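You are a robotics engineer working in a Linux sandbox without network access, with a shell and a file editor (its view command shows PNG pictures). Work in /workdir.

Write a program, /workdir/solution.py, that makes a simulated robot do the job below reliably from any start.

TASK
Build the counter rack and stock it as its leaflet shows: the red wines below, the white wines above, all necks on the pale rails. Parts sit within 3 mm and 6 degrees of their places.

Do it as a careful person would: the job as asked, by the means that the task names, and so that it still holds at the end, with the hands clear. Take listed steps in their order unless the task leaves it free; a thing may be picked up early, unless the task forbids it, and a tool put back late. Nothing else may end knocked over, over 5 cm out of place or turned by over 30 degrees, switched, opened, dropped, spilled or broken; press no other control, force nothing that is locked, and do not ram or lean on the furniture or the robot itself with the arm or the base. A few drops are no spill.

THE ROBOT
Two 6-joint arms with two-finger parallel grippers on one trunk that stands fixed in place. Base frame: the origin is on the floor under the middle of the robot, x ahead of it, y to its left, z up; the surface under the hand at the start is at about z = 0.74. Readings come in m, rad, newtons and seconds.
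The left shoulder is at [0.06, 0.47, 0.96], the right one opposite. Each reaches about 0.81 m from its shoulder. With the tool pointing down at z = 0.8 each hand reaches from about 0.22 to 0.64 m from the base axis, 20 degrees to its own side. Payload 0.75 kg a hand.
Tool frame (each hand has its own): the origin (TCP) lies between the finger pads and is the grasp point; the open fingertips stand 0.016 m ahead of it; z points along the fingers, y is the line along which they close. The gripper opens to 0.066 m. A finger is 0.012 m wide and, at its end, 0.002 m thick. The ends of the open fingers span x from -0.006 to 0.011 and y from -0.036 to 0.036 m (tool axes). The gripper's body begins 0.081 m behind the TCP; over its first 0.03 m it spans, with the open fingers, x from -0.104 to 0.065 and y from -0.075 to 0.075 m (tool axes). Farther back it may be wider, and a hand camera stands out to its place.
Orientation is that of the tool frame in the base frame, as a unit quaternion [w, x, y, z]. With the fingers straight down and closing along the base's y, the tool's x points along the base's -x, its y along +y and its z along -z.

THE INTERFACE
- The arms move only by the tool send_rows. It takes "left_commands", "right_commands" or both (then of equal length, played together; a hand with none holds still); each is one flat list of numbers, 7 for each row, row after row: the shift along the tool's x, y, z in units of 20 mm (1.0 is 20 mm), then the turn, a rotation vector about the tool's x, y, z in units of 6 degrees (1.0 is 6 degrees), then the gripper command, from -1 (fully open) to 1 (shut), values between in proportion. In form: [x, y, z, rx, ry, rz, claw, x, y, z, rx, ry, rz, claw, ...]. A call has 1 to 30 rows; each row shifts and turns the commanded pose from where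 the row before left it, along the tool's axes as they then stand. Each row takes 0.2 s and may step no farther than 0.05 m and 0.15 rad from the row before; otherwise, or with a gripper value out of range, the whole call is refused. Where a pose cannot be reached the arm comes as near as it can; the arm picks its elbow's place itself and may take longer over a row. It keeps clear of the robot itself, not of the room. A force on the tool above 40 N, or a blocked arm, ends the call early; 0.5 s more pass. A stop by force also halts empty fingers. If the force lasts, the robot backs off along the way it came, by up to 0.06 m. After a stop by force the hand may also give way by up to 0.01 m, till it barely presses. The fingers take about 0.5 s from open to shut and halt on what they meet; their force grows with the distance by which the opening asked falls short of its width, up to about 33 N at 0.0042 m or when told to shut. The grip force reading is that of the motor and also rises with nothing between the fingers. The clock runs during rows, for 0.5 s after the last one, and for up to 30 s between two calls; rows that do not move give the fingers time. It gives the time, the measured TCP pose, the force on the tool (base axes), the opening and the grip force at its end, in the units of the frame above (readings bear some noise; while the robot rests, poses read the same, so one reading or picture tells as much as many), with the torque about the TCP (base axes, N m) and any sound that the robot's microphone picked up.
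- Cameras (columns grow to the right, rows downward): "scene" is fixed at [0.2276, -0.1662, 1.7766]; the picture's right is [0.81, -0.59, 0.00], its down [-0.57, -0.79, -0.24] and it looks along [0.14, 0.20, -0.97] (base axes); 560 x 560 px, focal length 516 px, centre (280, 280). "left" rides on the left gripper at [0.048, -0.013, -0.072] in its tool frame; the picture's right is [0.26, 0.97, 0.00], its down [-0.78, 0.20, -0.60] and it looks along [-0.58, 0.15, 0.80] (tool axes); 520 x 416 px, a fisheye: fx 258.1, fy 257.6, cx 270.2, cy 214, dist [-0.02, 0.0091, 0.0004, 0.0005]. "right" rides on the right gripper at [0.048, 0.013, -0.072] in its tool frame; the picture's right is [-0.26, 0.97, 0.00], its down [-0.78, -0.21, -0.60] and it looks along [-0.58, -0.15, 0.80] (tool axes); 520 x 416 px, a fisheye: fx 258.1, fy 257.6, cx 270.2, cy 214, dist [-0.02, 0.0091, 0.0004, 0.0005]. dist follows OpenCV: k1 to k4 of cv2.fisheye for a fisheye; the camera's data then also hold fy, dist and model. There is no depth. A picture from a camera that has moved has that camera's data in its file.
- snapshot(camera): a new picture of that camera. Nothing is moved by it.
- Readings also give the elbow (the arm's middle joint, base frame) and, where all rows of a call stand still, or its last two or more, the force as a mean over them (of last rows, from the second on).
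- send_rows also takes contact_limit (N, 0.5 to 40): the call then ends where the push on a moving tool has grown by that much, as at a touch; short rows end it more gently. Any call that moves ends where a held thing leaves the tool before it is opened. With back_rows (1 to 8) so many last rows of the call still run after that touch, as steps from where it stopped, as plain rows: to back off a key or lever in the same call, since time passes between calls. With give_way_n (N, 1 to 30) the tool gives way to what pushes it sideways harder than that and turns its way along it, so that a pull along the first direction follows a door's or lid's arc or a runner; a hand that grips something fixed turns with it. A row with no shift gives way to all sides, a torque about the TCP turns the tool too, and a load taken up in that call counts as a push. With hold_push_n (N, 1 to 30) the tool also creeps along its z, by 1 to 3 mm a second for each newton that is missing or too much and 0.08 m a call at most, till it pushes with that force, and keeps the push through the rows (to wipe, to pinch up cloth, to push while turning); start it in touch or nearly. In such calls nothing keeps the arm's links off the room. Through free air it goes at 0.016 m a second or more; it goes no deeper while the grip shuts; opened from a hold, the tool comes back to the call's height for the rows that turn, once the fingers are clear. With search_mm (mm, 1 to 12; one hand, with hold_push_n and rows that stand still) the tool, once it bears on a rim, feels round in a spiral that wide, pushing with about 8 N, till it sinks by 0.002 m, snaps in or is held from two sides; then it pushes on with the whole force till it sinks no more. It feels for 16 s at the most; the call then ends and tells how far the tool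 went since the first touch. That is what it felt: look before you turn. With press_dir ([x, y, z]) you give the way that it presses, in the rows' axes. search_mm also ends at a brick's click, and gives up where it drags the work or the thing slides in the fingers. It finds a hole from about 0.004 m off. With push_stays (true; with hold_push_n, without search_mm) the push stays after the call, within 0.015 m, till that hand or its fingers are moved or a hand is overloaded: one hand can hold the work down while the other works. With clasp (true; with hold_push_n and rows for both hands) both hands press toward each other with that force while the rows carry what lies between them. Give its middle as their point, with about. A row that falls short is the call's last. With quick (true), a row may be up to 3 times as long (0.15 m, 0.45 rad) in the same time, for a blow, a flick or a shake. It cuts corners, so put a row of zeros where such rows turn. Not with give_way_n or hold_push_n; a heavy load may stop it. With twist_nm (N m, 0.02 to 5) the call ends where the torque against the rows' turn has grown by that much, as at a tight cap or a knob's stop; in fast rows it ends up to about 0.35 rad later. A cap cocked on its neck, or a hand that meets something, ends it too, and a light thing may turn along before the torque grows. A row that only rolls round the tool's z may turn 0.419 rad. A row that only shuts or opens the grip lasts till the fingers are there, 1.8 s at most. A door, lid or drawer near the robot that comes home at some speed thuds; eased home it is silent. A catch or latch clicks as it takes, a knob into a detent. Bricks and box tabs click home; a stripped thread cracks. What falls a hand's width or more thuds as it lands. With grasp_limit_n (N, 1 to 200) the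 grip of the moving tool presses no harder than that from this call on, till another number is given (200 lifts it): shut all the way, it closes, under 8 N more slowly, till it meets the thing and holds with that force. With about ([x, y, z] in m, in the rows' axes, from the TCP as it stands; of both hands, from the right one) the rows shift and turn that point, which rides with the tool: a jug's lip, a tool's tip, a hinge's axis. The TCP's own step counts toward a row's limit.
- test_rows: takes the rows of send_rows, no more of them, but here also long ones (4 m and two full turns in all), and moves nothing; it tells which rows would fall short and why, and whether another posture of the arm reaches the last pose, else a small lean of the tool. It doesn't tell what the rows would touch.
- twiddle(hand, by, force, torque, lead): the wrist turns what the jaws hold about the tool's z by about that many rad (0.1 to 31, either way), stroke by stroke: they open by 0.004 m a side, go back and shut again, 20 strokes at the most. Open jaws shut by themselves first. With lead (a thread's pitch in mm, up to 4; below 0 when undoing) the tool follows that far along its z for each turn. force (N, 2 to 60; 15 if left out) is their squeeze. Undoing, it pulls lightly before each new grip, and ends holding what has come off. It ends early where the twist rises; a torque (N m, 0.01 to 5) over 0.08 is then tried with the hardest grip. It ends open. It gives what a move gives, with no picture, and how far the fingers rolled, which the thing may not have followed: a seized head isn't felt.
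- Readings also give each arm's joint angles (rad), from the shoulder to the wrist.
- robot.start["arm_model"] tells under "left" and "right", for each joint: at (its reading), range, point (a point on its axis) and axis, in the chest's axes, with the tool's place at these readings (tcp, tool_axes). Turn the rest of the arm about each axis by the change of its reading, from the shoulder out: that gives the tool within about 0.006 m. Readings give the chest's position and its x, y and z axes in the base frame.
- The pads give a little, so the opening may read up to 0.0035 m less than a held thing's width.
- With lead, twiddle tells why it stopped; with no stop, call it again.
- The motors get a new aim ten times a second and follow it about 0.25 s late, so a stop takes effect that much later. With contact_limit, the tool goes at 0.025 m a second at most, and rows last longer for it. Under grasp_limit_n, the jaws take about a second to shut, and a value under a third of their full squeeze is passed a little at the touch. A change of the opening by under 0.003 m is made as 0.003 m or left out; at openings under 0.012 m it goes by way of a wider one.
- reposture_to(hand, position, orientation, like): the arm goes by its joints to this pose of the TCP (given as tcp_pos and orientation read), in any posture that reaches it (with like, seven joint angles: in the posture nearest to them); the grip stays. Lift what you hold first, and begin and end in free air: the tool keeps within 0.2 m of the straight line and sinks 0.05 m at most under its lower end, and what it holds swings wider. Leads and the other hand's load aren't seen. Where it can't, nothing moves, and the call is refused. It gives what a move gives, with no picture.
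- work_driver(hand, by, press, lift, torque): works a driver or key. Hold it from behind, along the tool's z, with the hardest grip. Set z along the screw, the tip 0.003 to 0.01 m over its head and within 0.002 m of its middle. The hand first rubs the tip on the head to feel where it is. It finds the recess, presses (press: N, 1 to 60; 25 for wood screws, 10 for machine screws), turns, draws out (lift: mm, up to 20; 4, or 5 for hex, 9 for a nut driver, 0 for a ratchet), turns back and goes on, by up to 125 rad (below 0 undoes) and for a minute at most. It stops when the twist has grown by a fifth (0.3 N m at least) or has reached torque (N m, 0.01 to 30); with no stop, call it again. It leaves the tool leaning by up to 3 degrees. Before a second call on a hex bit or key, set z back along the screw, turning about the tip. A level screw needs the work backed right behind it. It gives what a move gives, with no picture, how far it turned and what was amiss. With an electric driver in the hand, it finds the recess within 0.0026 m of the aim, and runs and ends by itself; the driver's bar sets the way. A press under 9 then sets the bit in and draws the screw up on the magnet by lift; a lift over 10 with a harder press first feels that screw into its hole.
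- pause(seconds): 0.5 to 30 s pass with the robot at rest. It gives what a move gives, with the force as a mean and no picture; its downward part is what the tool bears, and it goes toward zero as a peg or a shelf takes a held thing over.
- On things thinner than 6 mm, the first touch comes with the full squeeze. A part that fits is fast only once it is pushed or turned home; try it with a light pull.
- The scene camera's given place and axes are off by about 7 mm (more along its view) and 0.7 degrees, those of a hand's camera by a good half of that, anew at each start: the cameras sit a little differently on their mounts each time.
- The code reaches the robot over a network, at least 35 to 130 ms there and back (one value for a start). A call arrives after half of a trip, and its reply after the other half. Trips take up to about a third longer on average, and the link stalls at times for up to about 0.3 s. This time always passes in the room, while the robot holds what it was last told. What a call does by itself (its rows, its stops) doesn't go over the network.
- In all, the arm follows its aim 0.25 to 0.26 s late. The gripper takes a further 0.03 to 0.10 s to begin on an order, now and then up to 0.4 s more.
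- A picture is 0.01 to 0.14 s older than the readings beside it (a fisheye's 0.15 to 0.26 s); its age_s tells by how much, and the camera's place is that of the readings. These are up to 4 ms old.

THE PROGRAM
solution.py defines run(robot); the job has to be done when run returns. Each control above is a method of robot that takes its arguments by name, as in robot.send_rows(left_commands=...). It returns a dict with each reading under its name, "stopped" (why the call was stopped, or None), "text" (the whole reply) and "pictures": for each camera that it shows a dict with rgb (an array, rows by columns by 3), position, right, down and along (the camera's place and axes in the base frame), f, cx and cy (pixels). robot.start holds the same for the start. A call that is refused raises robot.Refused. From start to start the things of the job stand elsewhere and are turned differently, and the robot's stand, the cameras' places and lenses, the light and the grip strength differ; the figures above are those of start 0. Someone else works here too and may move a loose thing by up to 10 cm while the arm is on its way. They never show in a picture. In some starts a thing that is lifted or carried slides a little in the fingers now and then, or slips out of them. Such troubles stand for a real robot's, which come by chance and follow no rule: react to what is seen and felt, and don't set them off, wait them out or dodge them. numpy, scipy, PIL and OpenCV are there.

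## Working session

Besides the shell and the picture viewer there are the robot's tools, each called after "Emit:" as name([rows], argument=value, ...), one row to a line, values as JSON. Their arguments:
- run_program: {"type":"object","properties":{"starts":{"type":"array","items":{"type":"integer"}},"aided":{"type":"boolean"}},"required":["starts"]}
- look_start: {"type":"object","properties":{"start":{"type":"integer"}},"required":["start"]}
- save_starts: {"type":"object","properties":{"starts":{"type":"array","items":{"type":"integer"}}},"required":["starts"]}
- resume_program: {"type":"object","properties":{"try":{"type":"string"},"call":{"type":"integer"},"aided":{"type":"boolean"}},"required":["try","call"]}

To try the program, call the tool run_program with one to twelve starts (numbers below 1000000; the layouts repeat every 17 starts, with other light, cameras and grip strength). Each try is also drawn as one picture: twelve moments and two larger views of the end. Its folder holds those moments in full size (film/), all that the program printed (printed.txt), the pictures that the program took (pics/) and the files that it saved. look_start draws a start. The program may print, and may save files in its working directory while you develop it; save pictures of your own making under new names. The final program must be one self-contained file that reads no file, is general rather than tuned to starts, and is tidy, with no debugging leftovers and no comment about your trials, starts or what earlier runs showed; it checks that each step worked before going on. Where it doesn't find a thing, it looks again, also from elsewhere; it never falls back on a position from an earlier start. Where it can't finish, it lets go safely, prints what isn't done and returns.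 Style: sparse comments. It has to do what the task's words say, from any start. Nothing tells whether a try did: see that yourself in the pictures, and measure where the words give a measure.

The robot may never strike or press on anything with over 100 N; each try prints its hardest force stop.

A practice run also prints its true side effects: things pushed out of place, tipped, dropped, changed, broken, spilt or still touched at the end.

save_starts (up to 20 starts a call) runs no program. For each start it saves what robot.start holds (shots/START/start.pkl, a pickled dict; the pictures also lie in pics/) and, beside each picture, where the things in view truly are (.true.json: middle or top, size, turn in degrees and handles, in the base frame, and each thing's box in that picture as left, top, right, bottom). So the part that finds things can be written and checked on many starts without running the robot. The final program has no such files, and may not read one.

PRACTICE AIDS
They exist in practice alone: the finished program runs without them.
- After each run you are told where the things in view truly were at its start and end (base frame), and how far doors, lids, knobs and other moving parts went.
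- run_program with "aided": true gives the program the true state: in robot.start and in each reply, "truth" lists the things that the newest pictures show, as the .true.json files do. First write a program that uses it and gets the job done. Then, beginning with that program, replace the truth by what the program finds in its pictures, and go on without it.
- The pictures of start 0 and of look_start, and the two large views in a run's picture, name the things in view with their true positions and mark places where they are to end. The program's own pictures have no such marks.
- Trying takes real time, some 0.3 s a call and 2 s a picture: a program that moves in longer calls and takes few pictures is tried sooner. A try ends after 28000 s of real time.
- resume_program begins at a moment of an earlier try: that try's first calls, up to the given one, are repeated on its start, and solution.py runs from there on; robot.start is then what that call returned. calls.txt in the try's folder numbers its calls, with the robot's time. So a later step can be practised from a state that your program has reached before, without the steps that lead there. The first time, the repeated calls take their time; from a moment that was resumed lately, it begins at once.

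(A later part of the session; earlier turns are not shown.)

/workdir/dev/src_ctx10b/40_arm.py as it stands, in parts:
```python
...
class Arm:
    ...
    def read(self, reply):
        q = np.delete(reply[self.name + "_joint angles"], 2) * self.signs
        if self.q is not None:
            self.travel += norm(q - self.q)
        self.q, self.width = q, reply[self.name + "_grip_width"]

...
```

```bash
cd /workdir; cmp solution.py dev/final_038.py && echo same; wc -l dev/src/*.py; cat dev/src/70_job.py
```

```text
same
   121 dev/src/10_geom.py
   327 dev/src/20_shapes.py
   285 dev/src/30_vision.py
   352 dev/src/40_arm.py
   191 dev/src/45_search.py
   319 dev/src/50_cell.py
   164 dev/src/60_plan.py
   400 dev/src/70_job.py
  2159 total


# ---------------------------------------------------------------- setting down

# The points of a part that have to meet their marks.
LEADS = {"post": [(0, 0, -PIN_END)]}
LEADS.update(dict.fromkeys(RAILS, [(0, y, -RAIL_HALF[2]) for y in (-HOLE_Y, HOLE_Y)]))
LEADS.update(dict.fromkeys(BOTTLES, [(0, 0, z) for z in (-RAIL_X, RAIL_X)]))
STEP = 4.5 * MM
CATCH = 1.7 * MM  # how far off a pin still finds its hole
RESTING = 0.7 * MM  # a part that is seen no higher than this rests
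LOOSE = 2.2  # a pin seen farther off than so many tolerances lies against its hole's wall


class Descent:
    """Lowers the held part in short steps, with a look after each. Heights count from where it is to rest."""

    def __init__(self, cell, move, pinned):
        self.cell, self.arm, self.part = cell, move.arm, move.part
        self.pose = inv(cell.base.T) @ move.end
        self.leads = local(move.end, apply(move.stop, LEADS[self.part.kind]))
        self.mouth = PIN if pinned else 1 * MM
        self.tolerance = np.array((0.55, 0.55, 1.5) if pinned else (0.8, 1.0, 1.5)) * MM
        self.aside = np.zeros(3)
        self.pinch = None

    @property
    def end(self):
        return self.cell.base.T @ self.pose

    @property
    def off(self):
        return apply(self.part.T, self.leads) - apply(self.end, self.leads)

    @property
    def height(self):
        return self.off[:, 2].max()

    @property
    def entered(self):
        return self.height < self.mouth - 3 * MM

    @property
    def miss(self):
        """The worst sideways error, in tolerances."""
        return norm(((self.off - self.aside) / self.tolerance)[:, :2]).max()

    @property
    def lean(self):
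        """How far the pads hold a post beside its hole's axis."""
        return (apply(self.arm.T, self.pinch) - self.end[:3, 3] - self.aside) * (1, 1, 0)

    @property
    def askew(self):
        """In tolerances. A post that is let go askew springs out of its hole."""
        turn = off_place(self.part, self.end)[1]
        if self.part.kind != "post":
            return turn / (1.8 * DEG)
        return max(norm(self.lean) / (1.1 * MM), turn / (1.2 * DEG) * (self.miss < LOOSE))

    def tool(self, height):
        return shifted(self.end, height * EZ + self.aside) @ inv(self.arm.hold)

    def look(self, slide, swivel):
        self.cell.look(self.arm, self.part, spread((slide, 0.2, slide), (0.4, swivel, 0.4), self.arm.T[:3, :3]))

    def step(self, height, push=0.0):
        arm, free = self.arm, height > self.mouth
        T, points = self.tool(height), list(apply(arm.hold, self.leads))
        if self.part.kind == "post" and self.entered:
            points.append(self.pinch)
            if self.height < 2 * MM or self.miss > LOOSE:
                # With its lower end held fast, a post swivels between the pads: only their place counts.
                T, points = shifted(arm.T, (height - self.height) * EZ - self.lean), [self.pinch]
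        arm.nudge(T, points, self.tolerance, free=free, push=push)
        self.look(0.45, 0.8 if free or self.part.kind in BOTTLES else 2)

    def line_up(self, rounds):
        """Comes down to just above the mouth. Only a steady way down is exact, so each new try begins higher up."""
        for attempt in range(rounds):
            self.arm.glide(self.tool(self.mouth + 3.3 * STEP), step=4 * MM)
            self.look(0.9, 1.5)
            for _ in range(5):
                if self.height > self.mouth + 4.2 * MM:
                    self.step(max(self.height - STEP, self.mouth + 2.5 * MM))
            if self.miss < 2 + 0.4 * attempt:
                break
        self.pinch = apply(self.arm.hold, local(self.arm.hold, PAD) * EZ)

    def sink(self, give):
        """Goes on down till the part rests or lags by more than give, which keeps the push at a few newtons."""
        aim = self.mouth + 1 * MM
        while aim > 0 and self.height > RESTING:
            aim = max(min(self.height - STEP, aim - 2.3 * MM), 0)
            self.step(aim, 0.4 * (aim == 0))
            if self.height - aim > give + 2.5 * MM * self.entered:
                return
        for push in (1.1, 1.8):
            before = self.height
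            if before > RESTING:
                self.step(0, push)
            if self.height > before - 0.3 * MM:
                return

    def insert(self):
        """Brings pins and holes together; each miss tells where the hole is not."""
        rng = np.random.default_rng(0)
        holes = (rng.normal(0, 0.7, (1500, 1, 2)) + rng.normal(0, 0.35, (1500, len(self.leads), 2))) * MM
        odds, choices = np.ones(len(holes)), grid(*[np.arange(-5, 6) * 0.5 * MM] * 2, [0])

        def caught(at):
            return 0.02 + 0.9 / (1 + np.exp((norm(holes - at[..., :2]) - 0.9 * CATCH) / (0.35 * MM)))

        for attempt in range(9):
            self.line_up(3)
            lined = self.off
            self.sink(5.5 * MM if len(self.leads) == 1 else 3.6 * MM)
            if self.height < (1.3 + 0.25 * attempt) * MM and self.askew < 1 + 0.1 * attempt:
                return
            tried = caught((lined + self.aside) / 2)
            odds *= np.where(self.off[:, 2] < self.mouth - 2 * MM, tried, 1 - tried).prod(1)
            self.aside = choices[(caught(choices[:, None, None]).prod(-1) @ odds).argmax()]
        raise Trouble("the %s part does not go in" % self.part.kind)

    def lay(self, exact):
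        for attempt in range(4):
            self.line_up(1 + 2 * exact)
            self.sink(5 * MM)
            off = self.off.mean(0)
            if off[2] > (4.5 if exact else 7) * MM:
                raise Trouble("the %s part does not come to rest" % self.part.kind)
            if not exact or abs(off @ self.part.axis) < (1.0 + 0.2 * attempt) * MM:
                return


# ---------------------------------------------------------------- the job

ROUNDS = 16
PATIENCE = 5  # times that the same trouble may come without progress


def off_place(part, T):
    """How far the part is from the pose, along the pose's axes, and the angle that matters for its kind."""
    turn = angle(part.axis, Thing(part.kind, T).axis)
    if part.kind not in BOTTLES:
        turn = min(turn, np.pi - turn)
    if part.kind in RAILS:
        turn = max(turn, angle(part.T[:3, 2], T[:3, 2]) / 3)
    return local(T, part.p), turn


class Job:
    def __init__(self, robot):
        self.cell = Cell(robot)

    def ghosts(self, slots):
        return [Thing(slot.kind, self.cell.place(slot)) for slot in slots if not self.cell.occupant(slot)]

    def judge(self, part, along):
        """Notes the slot in which the part sits, as last seen. A bottle may lie off by so much along its axis."""
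        part.seat = None
        for slot in SLOTS:
            if slot.kind == part.kind and not self.cell.occupant(slot):
                off, turn = off_place(part, self.cell.place(slot))
                if (norm(off[:2]) < 4 * MM and abs(off[2]) < (along if part.kind in BOTTLES else 4 * MM)
                        and turn < (5 if part.kind == "post" else 2.5) * DEG):
                    part.seat = slot
        self.cell.tidy(part)

    def take(self, move, giver=None):
        """Grips and lifts the part. Gives False, with the hand empty, if this grip has no room after all."""
        cell, arm, part = self.cell, move.arm, move.part

        def above(height):
            T = part.T @ move.approach
            return shifted(T, height * way_out(T))

        def look(doubt):
            cell.look(arm, part, spread(doubt, 0.5 * doubt) if giver else rest_spread(part, cell.board, doubt))

        if not giver:
            cell.park(cell.other(arm))
        arm.opening = opening_for(move.width)
        cell.route(arm, above(HOVER))
        for doubt in (3.5, 1.5):
            look(doubt)
            if norm(twist(arm.T, above(HOVER)) * (1, 1, 0.3, 0.1, 0.1, 0.1)) < 3 * MM:
                break
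            arm.glide(above(HOVER))
        cell.shunned.append(above(0))
        if closeness(above(1 * MM), move.width - 2 * MM, part, cell.things(part)) > move.cost + HARD:
            return False
        arm.glide(above(22 * MM))
        arm.settle(above(20 * MM), np.array([2, 2, 5]) * MM, 2)
        arm.glide(above(4 * MM))
        look(1.5)
        arm.settle(above(0), np.array([1.0, 1.0, 1.5]) * MM, 3)
        seen = inv(arm.T) @ part.T @ move.approach
        if seen[2, 3] > 3.5 * MM:
            arm.glide(above(HOVER))
            return False
        arm.grip(0)
        if not -6 * MM < arm.width - move.width < 9 * MM:
            raise Trouble("the fingers missed the %s part" % part.kind)
        arm.held, arm.grasp, part.seat = part, arm.width, None
        slant = twist(move.grip, move.approach)[3:] @ EY * (part.kind in RAILS)
        d = twist(frame(PAD), seen @ frame(PAD)) * (1, 0, 1, 0, 1, 0)
        arm.hold = twisted(inv(move.grip), d, PAD) @ frame(R=ry(-slant / 2))
        if giver:
            self.let_go(giver)
            cell.park(giver)
        else:
            arm.glide(shifted(arm.T, 0.8 * HOVER * EZ), step=5 * MM)
        S = spread((1.2, 0.3, 1.2), (1, 2, 1), arm.T[:3, :3])
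        S[3:] += np.outer((arm.T @ arm.hold)[:3, 1], np.r_[0, 0, 0, 0, 0, slant / 2])
        cell.look(arm, part, S)
        cell.shunned.pop()
        return True

    def let_go(self, arm):
        arm.held = None
        arm.grip(opening_for(arm.width + 2 * MM))
        arm.glide(shifted(arm.T, HOVER * way_out(arm.T)))

    def put(self, move, slot=None):
        """Sets the held part into the slot, or lays it down where the move ends."""
        cell, arm, part = self.cell, move.arm, move.part
        pinned = part.kind not in BOTTLES if slot else part.kind == "post" and abs(move.stop[2, 2]) > 0.9
        descent = Descent(cell, move, pinned)
        cell.shunned.append(descent.tool(0))
        cell.route(arm, descent.tool(descent.mouth + 32 * MM))
        descent.look(1.2, 2)
        if pinned:
            descent.insert()
        else:
            descent.lay(bool(slot))
        cell.shunned.pop()
        part.T = descent.end if slot or pinned else frame(move.end[:3, 3], levelled(Thing(part.kind, move.end)))
        self.let_go(arm)
        cell.look(arm, part, spread(1.2, 1) if slot or pinned else rest_spread(part, cell.board, 4))
        if slot:
            self.judge(part, 2.8 * MM)

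    def detour(self, part, slot, first):
        """The best first leg of a way to the slot, and the other hand's move if it has to take the part over.

        first gives the move that brings the part to a stop.
        """
        cell = self.cell
        fitting = slot or min((other for other in SLOTS if other.kind == part.kind),
                              key=lambda other: norm(cell.place(other)[:3, 3] - part.p))
        goal = Stance(cell, part, cell.place(fitting), "seat")
        options = [(np.inf, None, None)]
        for T in free_places(cell, part, cell.things(part) + self.ghosts(SLOTS), False, 40):
            move = first(T, "lay")
            if move.cost < np.inf:
                onward = Move(cell.arms, Stance(cell, part, T, "take"), goal).cost
                options.append((move.cost + min(onward, 100), move, None))
        if slot and part.kind in RAILS and min(option[0] for option in options) > 2 * HARD:
            for T in free_places(cell, part, cell.things(part), True, 150):
                move = first(T, "pass")
                if move.cost < np.inf:
                    things = cell.things(part) + [Thing("hand", T @ move.grip, Hand(move.width))]
                    onward = Move([cell.other(move.arm)], Stance(cell, part, T, "pass", things=things), goal)
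                    options.append((move.cost + onward.cost, move, onward))
        return min(options, key=lambda option: option[0])

    def away(self, part, slot):
        cell = self.cell
        source = Stance(cell, part, part.T, "take")
        return self.detour(part, slot, lambda T, purpose: Move(cell.arms, source, Stance(cell, part, T, purpose)))

    def deliver(self, arm, slot):
        """Brings the held part to the slot, or as far as it can get as it is held. With no slot, lays it down."""
        cell, part = self.cell, arm.held

        def first(T, purpose):
            return Move([arm], Stance(cell, part, T, purpose, Grips([(inv(arm.hold), arm.width, 0)])))

        if slot:
            move = first(cell.place(slot), "seat")
            if move.cost < np.inf:
                return self.put(move, slot)
        _, move, onward = self.detour(part, slot, first)
        if not move:
            raise Trouble("no place to lay the %s part down" % part.kind)
        if not onward:
            return self.put(move)
        cell.route(arm, move.end @ move.grip)
        cell.look(arm, part, spread(1.2, 1.5))
        if not (self.take(onward, arm) or self.take(onward, arm)):
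            raise Trouble("the %s hand can't take the %s part over" % (onward.arm.name, part.kind))
        self.deliver(onward.arm, slot)

    def choose(self, step):
        """The next part to take, by its move, and the slot it is meant for."""
        cell = self.cell
        loose = [part for part in cell.parts if not part.seat and any(slot.kind == part.kind for slot in step)]
        empty = [slot for slot in step if not cell.occupant(slot)]
        for part in cell.parts:
            if not part.seat and clearance(apply(part.T, part.shape.skin), self.ghosts(step))[0].min() < 15 * MM:
                if part in loose:
                    loose = [part]
                    break
                move = self.away(part, None)[1]
                if move:
                    return move, None
        sources = {part: Stance(cell, part, part.T, "take") for part in loose}
        moves = {(part, slot): Move(cell.arms, sources[part], Stance(cell, part, cell.place(slot), "seat"))
                 for part in loose for slot in empty if part.kind == slot.kind}
        if not moves:
            raise Trouble("a %s part is not to be found" % empty[0].kind)
        pairings = [[pair for pair in zip(order, empty) if pair in moves]
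                    for order in itertools.permutations(loose + [None] * (len(empty) - len(loose)))]
        pairs = min(pairings, key=lambda pairing: sum(min(moves[pair].cost, CRAMPED) - 1000 for pair in pairing))
        easy = [pair for pair in pairs if moves[pair].cost < EASY]
        part, slot = (max if easy else min)(easy or pairs, key=lambda pair: moves[pair].cost)
        options = [(moves[part, slot].cost, moves[part, slot])]
        for sitter in [] if easy else [other for other in cell.parts if other.seat in step and other.kind == part.kind]:
            shift = Move(cell.arms, Stance(cell, sitter, sitter.T, "take"),
                         Stance(cell, sitter, cell.place(slot), "seat"))
            things = [thing for thing in cell.things(part) if thing is not sitter] + self.ghosts([slot])
            refill = Move(cell.arms, sources[part], Stance(cell, part, cell.place(sitter.seat), "seat", things=things))
            options.append((shift.cost + refill.cost + 2, shift))
        if min(cost for cost, _ in options) > HARD:
            cost, move, _ = self.away(part, slot)
            options.append((cost + 4, move))
        cost, move = min(options, key=lambda option: option[0])
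        if cost < np.inf:
            return move, slot
        neighbours = {other: other.distance(part.spine(1)).min() for other in cell.parts
                      if other is not part and not other.seat}
        for other in sorted(neighbours, key=neighbours.get):
            move = self.away(other, None)[1] if neighbours[other] < 60 * MM else None
            if move:
                return move, None
        raise Trouble("a %s part is out of reach" % part.kind)

    def open_step(self):
        """The first step with an empty slot, apart from those that rails or bottles already cover."""
        occupant = self.cell.occupant
        covered = max([k for k in (2, 3) if any(map(occupant, STEPS[k]))], default=0)
        return next((step for step in STEPS[covered:] if not all(map(occupant, step))), None)

    def free_hands(self):
        """Lays down whatever is still held and lifts the open hands."""
        cell = self.cell
        for arm in cell.arms:
            for attempt in range(4):
                try:
                    if arm.held and not arm.emptied:
                        arm.grip(0)
                    if arm.emptied:
                        cell.parts.remove(arm.held)
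                        arm.held = None
                    if arm.held and attempt < 2:
                        arm.glide(shifted(arm.T, 25 * MM * EZ))
                        self.deliver(arm, None)
                    if arm.held:
                        skin = apply(arm.T @ arm.hold, arm.held.shape.skin)
                        gap = np.minimum(*clearance(skin, cell.things(arm.held))).min()
                        arm.glide(shifted(arm.T, -gap * EZ), free=False)
                    if arm.T[2, 3] < BOARD_Z + 0.2 or arm.held:
                        self.let_go(arm)
                    break
                except Trouble as trouble:
                    print(trouble)

    def round(self):
        """Looks everything over and does what is left. Tells whether the look found nothing to do."""
        self.cell.survey()
        for part in self.cell.parts:
            self.judge(part, (4 if part.seat else 1.5) * MM)
        for count in range(2 * len(SLOTS)):
            step = self.open_step()
            if not step:
                return count == 0
            move, slot = self.choose(step)
            if self.take(move):
                self.deliver(move.arm, slot)
        return False

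    def work(self):
        troubles = []
        for _ in range(ROUNDS):
            try:
                if self.round():
                    break
            except Trouble as trouble:
                print(trouble)
                self.free_hands()
                troubles.append((str(trouble), len(self.cell.rack())))
                if troubles.count(troubles[-1]) >= PATIENCE:
                    break
        left = [slot.kind for slot in SLOTS if not self.cell.occupant(slot)]
        print("not done, still to be set: " + ", ".join(left) if left else "the rack is built and stocked")


def run(robot):
    Job(robot).work()
```

```bash
cd /workdir; cat dev/src/50_cell.py; sed -n 1,60p dev/src/20_shapes.py; grep -n "SLOTS\|STEPS" dev/src/*.py | head -20
```

```text
# ---------------------------------------------------------------- what stands where

# Where a hand looks from: x and y (to its own side) from the board's middle, its turn and its tilt.
STATIONS = ((-0.1, 0.1, -40, -5), (0.06, 0.12, -30, 20), (0.08, 0.32, 0, 15), (-0.05, 0.33, -15, -10))
YAWS = np.arange(-45, 45, 3) * DEG
WIDENINGS = (1.0, 1.5, 2.5, 4.0)
PLAIN_SIGHT = 105  # edge samples that it takes to tell that the base has moved


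def clearance(P, things):
    """How far each point is from the parts, and from the board, the table and the robot's platform."""
    below = np.minimum(P[..., 2] - TABLE_Z, np.maximum(P[..., 0] - PLATFORM[0], P[..., 2] - PLATFORM[1]))
    around = np.ones(P.shape[:-1])
    for thing in things:
        near = (np.abs(local(thing.T, P)) < thing.shape.half + 40 * MM).all(-1)
        if near.any():
            gaps = below if thing.kind == "board" else around
            gaps[near] = np.minimum(gaps[near], thing.distance(P[near]) - 5 * MM * (thing.kind in ("leaflet", "hand")))
    return around, below


def shown(mark, least, enough=60):
    """Whether enough of a thing's edges were matched, if enough were in sight to tell."""
    share, count = mark
    return share > least or count < enough


def grade(part, marks):
    """Its share of matched edges, allowing for the faint outline of glass."""
    return marks[part][0] + 0.08 * (part.kind in BOTTLES)


def levelled(thing):
    """Its turn as it would rest on a flat top."""
    R = thing.T[:3, :3]
    if isinstance(thing.shape, Turned) and abs(R[2, 2]) < 0.7:
        return rz(np.arctan2(R[1, 2], R[0, 2])) @ LYING
    k = np.abs(R[2]).argmax()
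    return swing(R[:, k] * np.sign(R[2, k]), EZ) @ R


class Cell:
    """The robot's picture of the work place. Its frame is tied to the work board."""

    def __init__(self, robot):
        self.robot = robot
        self.arms = [Arm(robot, "left"), Arm(robot, "right")]
        self.board = self.base = self.leaflet = self.scene_pose = None
        self.parts, self.shunned = [], []
        self.surveys = 0

    def things(self, but=None):
        return [thing for thing in [self.board, self.base, self.leaflet] + self.parts if thing and thing is not but]

    def place(self, slot):
        return self.base.T @ slot.pose

    def occupant(self, slot):
        return next((part for part in self.parts if part.seat is slot), None)

    def rack(self):
        return [self.base] + [part for part in self.parts if part.seat]

    def other(self, arm):
        return self.arms[arm is self.arms[0]]

    def other_hand(self, arm):
        other = self.other(arm)
        return Thing("hand", other.rough_pose(other.q), Hand(other.width))

    def snapshot(self, camera):
        return View(self.robot.snapshot(camera=camera)["pictures"][camera])

    def without_arms(self, view):
        for arm in self.arms:
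            for P in arm.limbs(arm.q):
                view.cover(view.usable, P, 4)
        return view

    @staticmethod
    def without_fingers(view, arm):
        for side in (1, -1):
            finger = (FINGER_POINTS + arm.width / 2 * EY) * (1, side, 1)
            view.cover(view.usable, apply(view.T @ inv(arm.mount), finger), 3)
        return view

    def park(self, arm):
        turn = rz(0.8 * arm.side)
        q = arm.chain.solve(frame(arm.chain.shoulder + turn @ (0.27, 0, 0.08), turn @ DOWN))
        if np.abs(arm.q - q).max() > 0.1:
            if self.parts:
                self.route(arm, arm.pose_at(q))
            elif arm.q[2] < 0.5:
                arm.reposture(q)
            else:
                arm.sweep([q])

    def route(self, arm, goal):
        """Takes the hand to the pose by the lowest clear way."""
        start, last = arm.T, arm.joints_for(goal)
        things = self.things(arm.held) + [self.other_hand(arm)]
        P = hand_points(max(arm.width, arm.opening))[::2]
        if arm.held:
            P = np.vstack([P, apply(arm.hold, arm.held.shape.skin[::3])])
        options = []
        for height in min(start[2, 3], goal[2, 3]) + np.arange(0, 0.28, 0.025):
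            stations = [arm.joints_for(arm.within_reach(shifted(T, (height - T[2, 3]) * EZ)))
                        for T in (start, goal) if height > T[2, 3] + 5 * MM] + [last]
            path = np.vstack([np.linspace(a, b, int(np.abs(b - a).max() / 0.04) + 2)
                              for a, b in zip([arm.q] + stations, stations)])
            points = apply(np.array([arm.rough_pose(q) for q in path]), P)
            gaps = np.minimum(*clearance(points, things)).min(1)
            wanted = np.min([gaps[end] - 2 * MM + 0.3 * norm(points - points[end]).max(1) for end in (0, -1)], 0)
            options.append(((gaps - np.minimum(wanted, 25 * MM)).min(), stations))
            if options[-1][0] >= 0:
                break
        spare, stations = max(options, key=lambda option: option[0])
        if spare < -15 * MM:
            raise Trouble("no clear way for the %s arm" % arm.name)
        arm.sweep(stations)

    def slack_of(self, thing):
        if thing is self.base:
            return spread((0.5, 0.5, 0.1), (0.02, 0.02, 0.2))
        if thing is self.leaflet:
            return spread((2, 2, 1), (0.1, 0.4, 0.5))
        return spread((0.5, 0.5, 0.2), 0.2) if thing.seat else rest_spread(thing, self.board, 1.2)

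    def tidy(self, thing):
        """Corrects a measured pose by what bears the thing: its seat or a flat top."""
        if thing.seat:
            T = self.place(thing.seat)
            thing.T = shifted(T, local(T, thing.p)[2] * T[:3, 2] * (thing.kind in BOTTLES))
        elif thing is not self.leaflet:
            T = frame(thing.p, levelled(thing))
            P = apply(T, thing.shape.skin)
            floor = ground(self.board, P[P[:, 2] < P[:, 2].min() + 3 * MM])
            T = shifted(T, (floor.max() - P[:, 2].min()) * EZ)
            change = norm(T[:3, 3] - thing.p) + thing.shape.half.max() * angle(thing.axis, Thing(thing.kind, T).axis)
            near = change < 3.5 * MM and (thing.kind not in RAILS or norm(twist(T, thing.T)[3:]) < 6 * DEG)
            if np.ptp(floor) == 0 and (near or thing.p[2] < T[2, 3]):
                thing.T = T

    def match(self, arm, view, T, C, focus, doubt, attempt, rack_moved):
        """One try at fitting a hand's picture, from the tool's pose T with the covariance C; later tries seek wider.

        Gives each thing's mark and its copy in the pose found, and the covariance of the camera's pose.
        """
        widen, pivot = WIDENINGS[attempt], T[:3, 3]
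        standing, screens = self.things(arm.held), [self.other_hand(arm)]
        copies = {thing: Thing(thing.kind, thing.T) for thing in standing}
        riding = [(Thing("fingers", T, Fingers(arm.width)), np.zeros((6, 6)))]
        if arm.held:
            held = Thing(arm.held.kind, T @ arm.hold)
            S = doubt if focus is arm.held else spread((0.6, 0.2, 0.6), (0.4, 0.8, 0.4), T[:3, :3])
            riding.append((held, levered(S * widen ** 1.7, held.p - apply(T, PAD))))
        riders = [thing for thing, _ in riding]
        view.T, S = T @ arm.mount, 1.4 * widen * root(C)
        for scale in (1, 0.3) if norm(S[:3]).max() > 8 * MM else (1,):
            back = -hunt([view], list(copies.values()), riders + screens, scale * S, pivot, attempt)
            for thing in riders + [view]:
                thing.T = twisted(thing.T, back, pivot)
        loose = [(copies[thing], doubt * widen if thing is focus else self.slack_of(thing)) for thing in standing[1:]]
        groups = [([thing], S_thing) for thing, S_thing in loose + riding[1:] if thing in riders + [copies.get(focus)]]
        rack = [copies[thing] for thing in self.rack()]
        if rack_moved:
            groups.insert(0, (rack, widen * spread((1.5, 1.5, 0), (0, 0, 0.7))))
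        for group, S_group in groups:
            others = [thing for thing in riders + screens + list(copies.values()) if thing not in group]
            d, middle = hunt([view], group, others, S_group, group[0].p, attempt), group[0].p
            for thing in group:
                thing.T = twisted(thing.T, d, middle)
        marks, covariances = fit([view], [copies[self.board]], loose, riding, screens, S, pivot, (5, 3, 2), rack[1:])
        if arm.held:
            copies[arm.held] = held
        return {thing: marks[copy] for thing, copy in copies.items()}, copies, covariances[0]

    def register(self, arm, view, q, travel, focus=None, doubt=None):
        """Fits a hand's picture to the things, and learns from it where they and the tool are.

        The thing in focus, standing or held, may be off by the spread doubt.
        Gives each thing's mark: its share of matched edges and their number.
        """
        T, C = arm.calibration.predict(q, arm.load, travel)
        standing, leeway = self.things(arm.held), root(C[:3, :3] + (2 * MM) ** 2 * np.eye(3))
        trials = []
        for attempt in range(len(WIDENINGS)):
            rack_moved = attempt > 0 and not trials[0][-1]
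            marks, copies, covariance = self.match(arm, view, T, C, focus, doubt, attempt, rack_moved)
            shares, counts = np.array([marks[thing] for thing in standing]).T
            grades = [shares @ counts / (counts.sum() + 10)]
            grades += [grade(part, marks) for part in {focus, arm.held} if part]
            base_fits = shown(marks[self.base], 0.38, PLAIN_SIGHT)
            # A part that someone has moved must not drag the camera along.
            jump = np.linalg.solve(leeway, twist(T, view.T @ inv(arm.mount))[:3])
            dragged = norm(jump) > 4 and marks[self.board][0] < 0.4
            score = sum(grades) + 0.3 * base_fits - dragged - 0.06 * attempt
            trials.append((score, marks, copies, view.T, covariance, base_fits))
            if min(grades) > 0.46 and base_fits and not dragged:
                break
        _, marks, copies, view.T, C, _ = max(trials, key=lambda trial: trial[0])
        shares, counts = np.array([marks[thing] for thing in standing]).T
        if shares @ counts < 0.22 * (counts.sum() + 30):
            return None
        tool = view.T @ inv(arm.mount)
        arm.calibration.add(q, arm.load, travel, tool, C)
        for thing, copy in copies.items():
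            if marks[thing][0] > 0.3:
                thing.T = copy.T
                if thing is arm.held:
                    arm.hold = inv(tool) @ copy.T
        for thing in standing[1:]:
            self.tidy(thing)
        return marks

    def look(self, arm, focus=None, doubt=None):
        """Makes sure that the rack, the thing in focus and the held one are where they are thought to be."""
        marks = self.register(arm, self.snapshot(arm.name), arm.q, arm.travel, focus, doubt)
        if marks is None:
            raise Trouble("the %s hand's picture does not match the work place" % arm.name)
        if not shown(marks[self.base], 0.27) or not all(shown(marks[thing], 0.12) for thing in self.rack()):
            raise Trouble("the rack is not as it was")
        for part in (focus, arm.held):
            if part and grade(part, marks) < 0.38:
                if part not in [arm.held for arm in self.arms]:
                    self.parts.remove(part)
                raise Trouble("the %s part is not where it should be" % part.kind)

    def find_board(self):
        views = [self.without_arms(self.snapshot("scene"))]
        views += [self.without_fingers(self.snapshot(arm.name), arm) for arm in self.arms]
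        for arm in self.arms:
            arm.calibration = Calibration(arm.chain)
            self.park(arm)
        views += [self.without_arms(self.snapshot("scene"))] * 2
        places = grid(np.arange(0.28, 0.66, 0.015), np.arange(-0.35, 0.355, 0.015), [BOARD_Z])
        T = find_sheet(views, felt_tone, BOARD_HALF, frames(places, [rz(a) for a in YAWS]), 0.5)
        near = frames(grid(*[np.arange(-48, 49, 4) * MM] * 2, [0]), [rz(a) for a in np.arange(-6, 7) * DEG])
        seen = find_sheet([views[0], views[-1]], felt_tone, BOARD_HALF, T @ near)
        self.board = Thing("board", frame((T[:3, 3] + seen[:3, 3]) / 2, seen[:3, :3]))
        self.base = Thing("base", self.board.T @ frame(BASE_X * EX))
        self.scene_pose = self.board.T @ inv(seen) @ views[0].T

    def overview(self):
        """The scene camera's picture, if it can be matched to the board."""
        view = self.without_arms(self.snapshot("scene"))
        fixed, pivot = [self.board, self.base], self.board.p
        S = spread((8, 8, 15), (0.7, 0.7, 2))
        options = []
        for seed in range(4):
            view.T = self.scene_pose
            view.T = twisted(view.T, -hunt([view], fixed, self.parts, S * (0.2, 1, 1, 2)[seed], pivot, seed), pivot)
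            marks, _ = fit([view], fixed, blockers=self.parts, camera=S, pivot=pivot)
            options.append((sum(share * min(count / 60, 1) for share, count in marks.values()), view.T))
        grade, view.T = max(options, key=lambda option: option[0])
        if grade < 0.8:
            return []
        self.scene_pose = view.T
        return [view]

    def tour(self, arm):
        """The hand's pictures of its side of the board; each survey looks from other places."""
        rng = np.random.default_rng(self.surveys)
        shots, arm.opening = [], FULL_WIDTH
        for station in STATIONS:
            x, y, turn, tilt = station + min(self.surveys, 1) * rng.uniform(-1, 1, 4) * (0.04, 0.04, 25, 6)
            T = arm.within_reach(frame(self.board.p + (x, arm.side * y, 0.23),
                                       rz(arm.side * turn * DEG) @ ry(-tilt * DEG) @ DOWN))
            if self.parts:
                self.route(arm, T)
            else:
                arm.sweep([arm.joints_for(T)])
            shots.append((self.snapshot(arm.name), arm.q, arm.travel))
        if not arm.calibration.records:
            arm.mount = find_mount([view for view, _, _ in shots], arm.mount, arm.width)
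        views = []
        for shot in shots + shots:
            if shot[0] not in views and self.register(arm, *shot):
                views.append(shot[0])
        self.park(arm)
        return [self.without_fingers(view, arm) for view in views]

    def find_leaflet(self, views):
        places = grid(np.arange(0.55, 0.95, 0.01), np.arange(-0.35, 0.355, 0.015),
                      [TABLE_Z + LEAFLET_HALF[0] * np.sin(LEAFLET_LEAN)])
        poses = frames(places, [rz(a) @ ry(-LEAFLET_LEAN) for a in YAWS[5:-4]])
        self.leaflet = Thing("leaflet", find_sheet(views, paper_tone, LEAFLET_HALF, poses))
        S = spread((8, 8, 2), (0.1, 0.5, 2))
        self.leaflet.T = twisted(self.leaflet.T, hunt(views, [self.leaflet], [], S, self.leaflet.p))
        fit(views, [], [(self.leaflet, S)])

    def survey(self):
        """Measures the base and every known part anew, and searches for what is missing."""
        if not self.board:
            self.find_board()
        for arm in self.arms:
            self.park(arm)
        views = [view for arm in self.arms for view in self.tour(arm)]
        self.surveys += 1
        if len(views) < 3:
            self.board, self.leaflet, self.parts = None, None, []
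            raise Trouble("the work board with the rack's base is not in sight")
        views = self.overview() + views
        if not self.leaflet:
            self.find_leaflet(views)
        if fit(views, self.things(), reaches=(2,))[0][self.base][0] < 0.4:
            Search(views, self.board, [self.leaflet]).relocate(self.base)
            for thing in self.rack():
                self.tidy(thing)
        marks, _ = fit(views, self.things()[:3], [(part, rest_spread(part, self.board, 1.5)) for part in self.parts])
        self.parts = [part for part in self.parts
                      if marks[part][0] > (0.22 if part.seat else 0.35) or part.seat and marks[part][1] < 40]
        missing = [slot.kind for slot in SLOTS]
        for part in self.parts:
            missing.remove(part.kind)
        empty = [Thing(slot.kind, self.place(slot)) for slot in SLOTS if not self.occupant(slot)]
        self.parts += Search(views, self.board, self.things()[1:]).find(missing, empty)

# ---------------------------------------------------------------- the parts

RAIL_HALF = np.array([11, 104, 14]) * MM
RAIL_X = 57.5 * MM
HOLE_Y, HOLE_R = 89 * MM, 5.65 * MM
NOTCH_Y = 36 * MM
PALE_NOTCH, DARK_NOTCH = (14.7 * MM, 19.7 * MM), (26.6 * MM, 20 * MM)  # radius, height of the centre
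PLATE_HALF = np.array([75, 103.4, 6]) * MM
POST_R, POST_HALF = 9 * MM, 22.5 * MM
PIN_R, PIN_END = 5 * MM, 35.5 * MM
BOTTLE_R, BOTTLE_HALF, CAP_R, CAP_Z = 25.7 * MM, 93.6 * MM, 13.6 * MM, 52.4 * MM
GLASS = np.array([(-91, 25.7), (12, 25.7), (16, 25.35), (20, 24.5), (24, 22.85), (28, 20.7), (32, 17.8), (36, 15.35),
                  (40, 13.9), (44, 13.4), (52.4, 12.8)]) * MM  # height and radius
BOARD_HALF = np.array([164.5, 384.8, 4.7]) * MM
BLOCK_HALF = np.array([12.8, 12.8, 5.9]) * MM
LEAFLET_HALF, LEAFLET_LEAN = np.array([153, 210, 1]) * MM, 60 * DEG
TABLE_Z, BOARD_Z, BASE_X = 0.74, 0.75, -40 * MM
RAILS, BOTTLES = ("pale", "dark"), ("white", "red")
PLATFORM = (0.2, 0.835)  # front and top of the robot's own stand
BLOCKS = grid([-90, -10], [-160, 160], [0]) * MM
CRADLES = grid([-44], [-333, -245, 245, 333], [0]) * MM
CHOCK_HALF, CHOCK_AT = np.array([35, 3.2, 2.5]) * MM, np.array([38.5, 19, 2.5]) * MM


def box_distance(P, half):
    q = np.abs(P) - half
    return norm(np.maximum(q, 0)) + np.minimum(q.max(-1), 0)


def rod_distance(P, radius, half):
    a, b = np.hypot(P[..., 0], P[..., 1]) - radius, np.abs(P[..., 2]) - half
    return np.hypot(np.maximum(a, 0), np.maximum(b, 0)) + np.minimum(np.maximum(a, b), 0)


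def polyline(corners, step=3 * MM, dark=None):
    """Edge samples as rows of: point, step along the edge, direction to the darker side."""
    rows = []
    corners = np.asarray(corners, float)
    for a, b in zip(corners, corners[1:]):
        n = max(1, round(norm(b - a) / step + 0.017))
        P = a + (np.arange(n)[:, None] + 0.5) / n * (b - a)
        rows.append(np.c_[P, np.tile((b - a) / n, (n, 1)), np.tile(np.zeros(3) if dark is None else dark, (n, 1))])
    return np.vstack(rows)


def ring(centre, radius, n=24, hole=False):
    a = (np.arange(n) + 0.5) * 2 * np.pi / n
    out = np.c_[np.cos(a), np.sin(a), 0 * a]
    return np.c_[centre + radius * out, np.cross(EZ, out) * 2 * np.pi * radius / n, -out * hole]


def rectangle(half, z, step=3 * MM):
    return polyline([(x * half[0], y * half[1], z) for x, y in ((1, 1), (1, -1), (-1, -1), (-1, 1), (1, 1))], step)


def moved(edges, step):
    return edges + np.r_[step, np.zeros(6)]


dev/src/20_shapes.py:251:STEPS = ([Slot("red", (BOTTLE_X, y, BOTTLE_Z), NECK_TO_PALE) for y in (-NOTCH_Y, NOTCH_Y)],
dev/src/20_shapes.py:255:SLOTS = [slot for step in STEPS for slot in step]
dev/src/50_cell.py:315:        missing = [slot.kind for slot in SLOTS]
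dev/src/50_cell.py:318:        empty = [Thing(slot.kind, self.place(slot)) for slot in SLOTS if not self.occupant(slot)]
dev/src/70_job.py:162:        for slot in SLOTS:
dev/src/70_job.py:250:        fitting = slot or min((other for other in SLOTS if other.kind == part.kind),
dev/src/70_job.py:254:        for T in free_places(cell, part, cell.things(part) + self.ghosts(SLOTS), False, 40):
dev/src/70_job.py:342:        covered = max([k for k in (2, 3) if any(map(occupant, STEPS[k]))], default=0)
dev/src/70_job.py:343:        return next((step for step in STEPS[covered:] if not all(map(occupant, step))), None)
dev/src/70_job.py:374:        for count in range(2 * len(SLOTS)):
dev/src/70_job.py:395:        left = [slot.kind for slot in SLOTS if not self.cell.occupant(slot)]
```

```bash
cd /workdir; ls; ls dev | head -120; ls runs 2>/dev/null | tail -5; cat dev/t54.py | head -60
```

```text
dev
pics
runs
shots
solution.py
start0
v
__pycache__
ba.py
bafinger.py
build.sh
cam.py
cyc.txt
e1.py
e2.py
ed.py
exp1.py
exp2.py
exp3.py
exp4.py
final_038.py
harness.py
hist.py
k0.py
last_dev.py
lay
lib0.py
plot.py
probe.py
probe.sh
sheet.py
show.py
sol.py
src
src_ctx10a
src_ctx10b
src_ctx3
src_ctx5
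src_ctx6
src_ctx7
src_ctx8
src_ctx9
t1.py
t10.py
t11.py
t12.py
t13.py
t14.py
t15.py
t16.py
t17.py
t18.py
t19.py
t2.py
t20.py
t21.py
t22.py
t23.py
t24.py
t25.py
t26.py
t27.py
t28.py
t29.py
t3.py
t30.py
t31.py
t32.py
t33.py
t34.py
t35.py
t36.py
t37.py
t4.py
t40.py
t41.py
t42.py
t43.py
t44.py
t45.py
t46.py
t47.py
t48.py
t49.py
t5.py
t50.py
t51.py
t52.py
t53.py
t54.py
t55.py
t56.py
t57.py
t58.py
t59.py
t6.py
t60.py
t61.py
t62.py
t63.py
t64.py
t65.py
t66.py
t67.py
t7.py
t70.py
t71.py
t72.py
t73.py
t8.py
t9.py
util.py
wrap.py
038_start307
038_start308
038_start309
038_start310
038_start311
import sys,glob,re,numpy as np
R=[]
for f in sorted(sum((glob.glob(f'/workdir/runs/{p}*/trace.txt') for p in sys.argv[1:]),[])):
    on=False
    for l in open(f):
        if 'TAKE' in l: kind=l.split()[2]+' '+l.split()[3][0]
        if 'PUT slot' in l and kind.split()[0] in('red','white'): on=True;held=[];after=[];tz=re.search(r'tool z \[(.*?)\]',l).group(1)
        if not on: continue
        m=re.search(r'err\[(\S+) ',l)
        if m: (held if ' held ' in l else after).append(float(m.group(1)))
        if 'OFF' in l: off=float(re.search(r'OFF \[(\S+)',l).group(1))
        if 'TROUBLE' in l: on=False
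        if 'JUDGE' in l:
            j=-float(re.search(r'(\S+)\]',l).group(1));on=False
            print(f.split('/')[-2][4:],kind,'z',tz,'| hand %.1f err %.1f | after %.1f err %.1f | true %.1f'%(off,np.mean(held[-2:]),j,after[-1],j-after[-1]))
            R.append([np.mean(held[-2:]),after[-1],j-after[-1],j-after[-1]-off+held[-1]])
R=np.array(R);print(R.mean(0),R.std(0),np.corrcoef(R[:,0],R[:,1])[0,1])
```

```bash
cd /workdir; cat dev/harness.py; grep -h "JUDGE" runs/037_start224/trace.txt | head -50; cat runs/038_start305/printed.txt
```

```text
# ======== DEV HARNESS ========
import pickle as _pickle, time as _time, traceback as _tb
_LOG, _OUT = [], []
_state = {"truth": None, "t": 0.0}
def _say(*a):
    _OUT.append("%6.1f " % _state["t"] + " ".join(str(x) for x in a))
def _f(v, k=1000, n=1):
    return "[" + " ".join("%.*f" % (n, x * k) for x in np.ravel(v)) + "]"
class _Robot:
    def __init__(self, robot):
        self._r, self.start, self.Refused = robot, robot.start, robot.Refused
        self.calls = 0
    def __getattr__(self, name):
        f = getattr(self._r, name)
        def call(**kw):
            if _state["t"] > 3500: raise RuntimeError("too long")
            r = f(**kw); self.calls += 1
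            _state["t"] = r.get("t", _state["t"]); _state["reply"] = r; _state["calls"] = self.calls
            if name == "snapshot":
                _state["truth"] = r.get("truth"); _state["pic"] = r["pictures"][kw["camera"]]
            if r.get("stopped"): _say("STOPPED", r["stopped"])
            for line in str(r.get("text", "")).splitlines():
                if "sound" in line.lower() or "heard" in line.lower(): _say("TEXT", line)
            return r
        return call
def _wrap(cls, name, after=None, before=None):
    f = getattr(cls, name)
    def g(self, *a, **k):
        pre = before(self, *a, **k) if before else None
        r = f(self, *a, **k)
        if after: after(self, r, pre, *a, **k)
        return r
    setattr(cls, name, g)
def _snap_after(self, view, pre, camera):
    view.pic, view.truth, view.call = _state["pic"], _state["truth"], _state["calls"]
def _reg_before(self, arm, view, q, travel, *a, **k):
    return arm.calibration.predict(q, arm.load, travel)[0], {t: t.T for t in self.things(arm.held)}, arm.hold, _time.process_time()
def _reg_after(self, marks, pre, arm, view, q, travel, focus=None, doubt=None):
    tool = view.T @ inv(arm.mount)
    things = self.things(arm.held) + [arm.held] * bool(arm.held)
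    _LOG.append(dict(pic=view.pic, T=view.T, truth=view.truth, things=[(t.kind, t.T) for t in things], tool=tool, width=arm.width, q=q, arm=arm.name, held=bool(arm.held), predicted=pre[0], before=[(t.kind, T) for t, T in pre[1].items()], hold0=pre[2], mount=arm.mount, marks=marks and [marks[t] for t in things], focus=things.index(focus) if focus in things else None))
    if marks is None:
        return _say("look", len(_LOG) - 1, "FAILED")
    d = twist(pre[0], tool)
    s = "look %d c%d %s %.1fs d%s%s board %.2f base %.2f/%d" % (len(_LOG) - 1, view.call, arm.name[0], _time.process_time() - pre[3], _f(d[:3]), _f(d[3:], 1 / DEG), marks[self.board][0], *marks[self.base])
    if focus is not None and focus is not arm.held:
        s += " focus %.2f/%d moved%s" % (*marks[focus], _f(focus.p - pre[1][focus][:3, 3]))
    if arm.held:
        d = twist(pre[2], arm.hold)
        s += " held %.2f/%d slid%s%s" % (*marks[arm.held], _f(d[:3]), _f(d[3:], 1 / DEG))
    who = arm.held or focus
    tr = view.truth["things"] if isinstance(view.truth, dict) else view.truth
    if who is not None and tr:
        c = lambda t: np.array(t["centre"])
        b = [t for t in tr if "base" in t["name"]]
        if b: _state["off"] = c(b[0]) - 0.02 * EZ - self.base.p
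        if "off" in _state:
            near = min(tr, key=lambda t: norm(c(t) - who.p - _state["off"]))
            s += " err%s tilt %s" % (_f(who.p + _state["off"] - c(near)), near["tilt"])
    _say(s)
def _follow_after(self, r, pre, path, **k):
    reply = _state["reply"]
    _LOG2.append(dict(arm=self.name, aim=self.aim.copy(), q=self.q.copy(), goal=path[-1], before=pre[0], slack=pre[1], load=self.load, held=self.held and self.held.kind, force=reply[self.name + "_force"], free=k.get("free", True), n=len(path)))
    d = twist(self.chain.pose(path[-1]), self.chain.pose(self.q))
    _say("   follow", len(path), "miss", _f(d[:3]), _f(self.q - path[-1], n=0), "F", _f(reply[self.name + "_force"], 1, 0), "w %.1f" % (self.width * 1000))
_LOG2 = []
_wrap(Cell, "snapshot", _snap_after)
_wrap(Cell, "register", _reg_after, _reg_before)
_wrap(Arm, "follow", _follow_after, lambda self, *a, **k: (self.q.copy(), None))
_wrap(Arm, "grip", lambda self, r, pre, o, **k: _say("grip %.1f -> %.1f" % (o * 1000, self.width * 1000)))
_wrap(Arm, "settle", lambda self, r, pre, T, *a, **k: _say("  settled", _f(apply(self.T, PAD) - apply(T, PAD))))
_wrap(Descent, "look", lambda self, r, pre, *a: _say("  OFF", _f(self.off), "miss %.1f" % self.miss, "turn %.1f" % (off_place(self.part, self.end)[1] / DEG), "aside", _f(self.aside[:2])))
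_wrap(Descent, "step", None, lambda self, h, p=0: _say("  STEP %.1f push %.1f" % (h * 1000, p)))
_wrap(Descent, "line_up", None, lambda self, h: _say("  LINE UP"))
_wrap(Descent, "sink", lambda self, r, pre, g: _say("  RESTED lean", _f(self.lean[:2])) or _say("  SUNK %.1f" % (self.height * 1000)), lambda self, h: _say("  SINK"))
_wrap(Search, "relocate", lambda self, r, pre, t: _say("RELOCATED", _f(t.p - pre)), lambda self, t: t.p.copy())
_wrap(Search, "in_rack", lambda self, r, pre, t: r > 0.25 and _say("in rack", t.kind, "%.2f" % r))
_wrap(Cell, "survey", lambda self, r, pre: _say("SURVEY", len(self.parts), " ".join(t.kind[:2] + _f(t.p, n=0) for t in self.parts)))
_wrap(Job, "take", None, lambda self, m, giver=None: _say("TAKE", m.part.kind, m.arm.name, "cost %.1f" % m.cost, _f(m.part.p, 1, 3), "->", _f(m.end[:3, 3], 1, 3), "grip", _f(m.grip[:3, 3], n=0), "tool z", _f((m.part.T @ m.approach)[:3, 2], 1, 2), "x", _f((m.part.T @ m.approach)[:3, 0], 1, 2), "giver" * bool(giver)))
_wrap(Job, "put", None, lambda self, m, slot=None: _say("PUT", "slot" if slot else "aside", "cost %.1f" % m.cost, _f(m.end[:3, 3], 1, 3), "tool z", _f((m.end @ m.grip)[:3, 2], 1, 2)))
def _judge_before(self, part, *a):
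    near = min([s for s in SLOTS if s.kind == part.kind], key=lambda s: norm(self.cell.place(s)[:3, 3] - part.p))
    return off_place(part, self.cell.place(near))
_wrap(Job, "judge", lambda self, r, pre, part, *a: norm(pre[0]) < 0.03 and _say("JUDGE", part.kind, _f(pre[0]), "%.1f deg" % (pre[1] / DEG), "seated" if part.seat else "NOT SEATED"), _judge_before)
_wrap(Job, "free_hands", None, lambda self: _say("FREE HANDS"))
_init = Trouble.__init__
def _trouble(self, *a):
    _say("TROUBLE", *a); _init(self, *a)
Trouble.__init__ = _trouble
_run = run
def run(robot):
    t0 = _time.time()
    try:
        _run(_Robot(robot))
    except Exception:
        _say(_tb.format_exc()); print(_tb.format_exc()[-300:])
    print("sim %.0f s, real %.0f s, looks %d, troubles %d" % (_state["t"], _time.time() - t0, len(_LOG), sum("TROUBLE" in l for l in _OUT)))
    open("trace.txt", "w").write("\n".join(_OUT) + "\n")
    [_pickle.dump(_LOG[i:i + 50], open("log%02d.pkl" % (i // 50), "wb")) for i in range(0, len(_LOG), 50)]; _pickle.dump(_LOG2, open("moves.pkl", "wb"))
 171.9 JUDGE red [-1.2 0.2 1.0] 0.3 deg seated
 212.4 JUDGE red [-0.4 0.3 -0.4] 0.9 deg seated
 322.9 JUDGE red [-0.3 0.5 0.8] 0.4 deg seated
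 381.9 JUDGE post [0.6 1.3 -0.9] 0.2 deg seated
 425.4 JUDGE post [0.2 -0.4 0.5] 0.3 deg seated
 489.1 JUDGE post [0.1 -0.1 0.4] 0.5 deg seated
 545.4 JUDGE post [-0.2 -0.2 -0.1] 0.3 deg seated
 605.1 JUDGE pale [-0.7 0.1 0.3] 0.3 deg seated
 672.6 JUDGE dark [-0.0 0.3 -0.3] 0.1 deg seated
 716.5 JUDGE white [-1.1 0.1 -0.0] 1.3 deg seated
 749.5 JUDGE white [-0.0 -0.2 0.6] 0.7 deg seated
 791.7 JUDGE red [-0.2 1.4 -1.3] 0.6 deg seated
 791.7 JUDGE red [-0.2 -0.7 -2.2] 0.1 deg seated
 791.7 JUDGE white [-0.3 -0.3 0.9] 0.0 deg seated
 791.7 JUDGE white [-0.5 0.2 0.1] 0.3 deg seated
 791.7 JUDGE pale [-0.2 -0.2 0.1] 0.2 deg seated
 791.7 JUDGE dark [-0.1 0.1 0.5] 0.3 deg seated
 791.7 JUDGE post [-0.3 -0.6 -0.0] 0.0 deg seated
 791.7 JUDGE post [-0.1 0.9 0.0] 0.0 deg seated
 791.7 JUDGE post [0.8 0.3 0.1] 0.0 deg seated
 791.7 JUDGE post [-0.3 -0.3 -0.0] 0.0 deg seated
not done, still to be set: red
```

```bash
cd /workdir; cat > dev/t74.py <<'E'
import sys,glob,re,numpy as np
U=[];C=[]
for f in sorted(sum((glob.glob(f'/workdir/runs/{p}*/trace.txt') for p in sys.argv[1:]),[])):
    L=open(f).read().splitlines()
    for i,l in enumerate(L):
        if 'SURVEY' in l:
            J=[]
            for m in L[i+1:i+12]:
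                if 'JUDGE' in m: J.append(m)
                else: break
            reds=[float(re.search(r'(\S+)\]',j).group(1)) for j in J if ' red ' in j]
            cov=any(('pale' in j or 'dark' in j) for j in J)
            np_=sum('post' in j for j in J)
            if reds and not cov: U+=reds; print(f.split('/')[-2],np_,reds)
            elif reds: C+=reds
for n,A in (('open',U),('covered',C)):
    A=np.array(A);A=A[abs(A)<8];print(n,len(A),A.mean(),A.std(),(abs(A)>2.8).mean())
E
python dev/t74.py 03 | tail -42
```

```text
030_start81 1 [-0.4, 0.1]
030_start81 1 [-0.8, -0.1]
030_start81 1 [-0.7, -0.1]
030_start81 3 [-0.8, -0.2]
030_start81 3 [-0.7, -0.3]
030_start81 3 [-1.1, -0.5]
030_start81 3 [-1.2, -0.5]
031_start202 4 [-0.6, 0.2]
031_start204 4 [-0.6, -0.7]
031_start204 4 [-0.9, -1.0]
032_start208 3 [-1.6, 0.5]
032_start209 0 [0.9, -0.5]
032_start209 3 [0.7, -0.9]
032_start209 3 [0.5, -1.5]
032_start209 3 [0.9, -1.2]
032_start209 3 [0.8, -1.0]
032_start209 3 [0.8, -0.9]
032_start209 3 [1.2, -0.8]
032_start210 2 [0.8, 7.7]
032_start210 1 [0.4, 7.6]
032_start210 1 [0.9, 8.0]
032_start210 0 [1.1, -0.1]
032_start210 2 [1.0, -0.2]
032_start210 2 [0.7, -0.8]
032_start210 2 [0.9, -0.4]
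032_start210 2 [0.4, -0.8]
032_start211 2 [-7.4, 3.6]
032_start211 1 [-0.3, 3.0]
032_start211 2 [0.3, 3.3]
032_start211 2 [-0.2, 3.0]
032_start211 2 [-0.2, 3.1]
032_start211 2 [-0.9, 2.8]
032_start215 0 [-2.3, 6.2]
032_start215 0 [-2.7, -6.5]
032_start215 0 [-3.1, -6.2]
032_start215 3 [0.2, -0.1]
032_start215 3 [0.2, -0.3]
032_start215 3 [-0.0, -0.6]
032_start215 3 [0.1, -0.4]
037_start224 0 [1.0]
open 149 -0.32281879194630875 1.7548445238066281 0.08053691275167785
covered 82 -0.9670731707317075 0.7708175700860491 0.0
```

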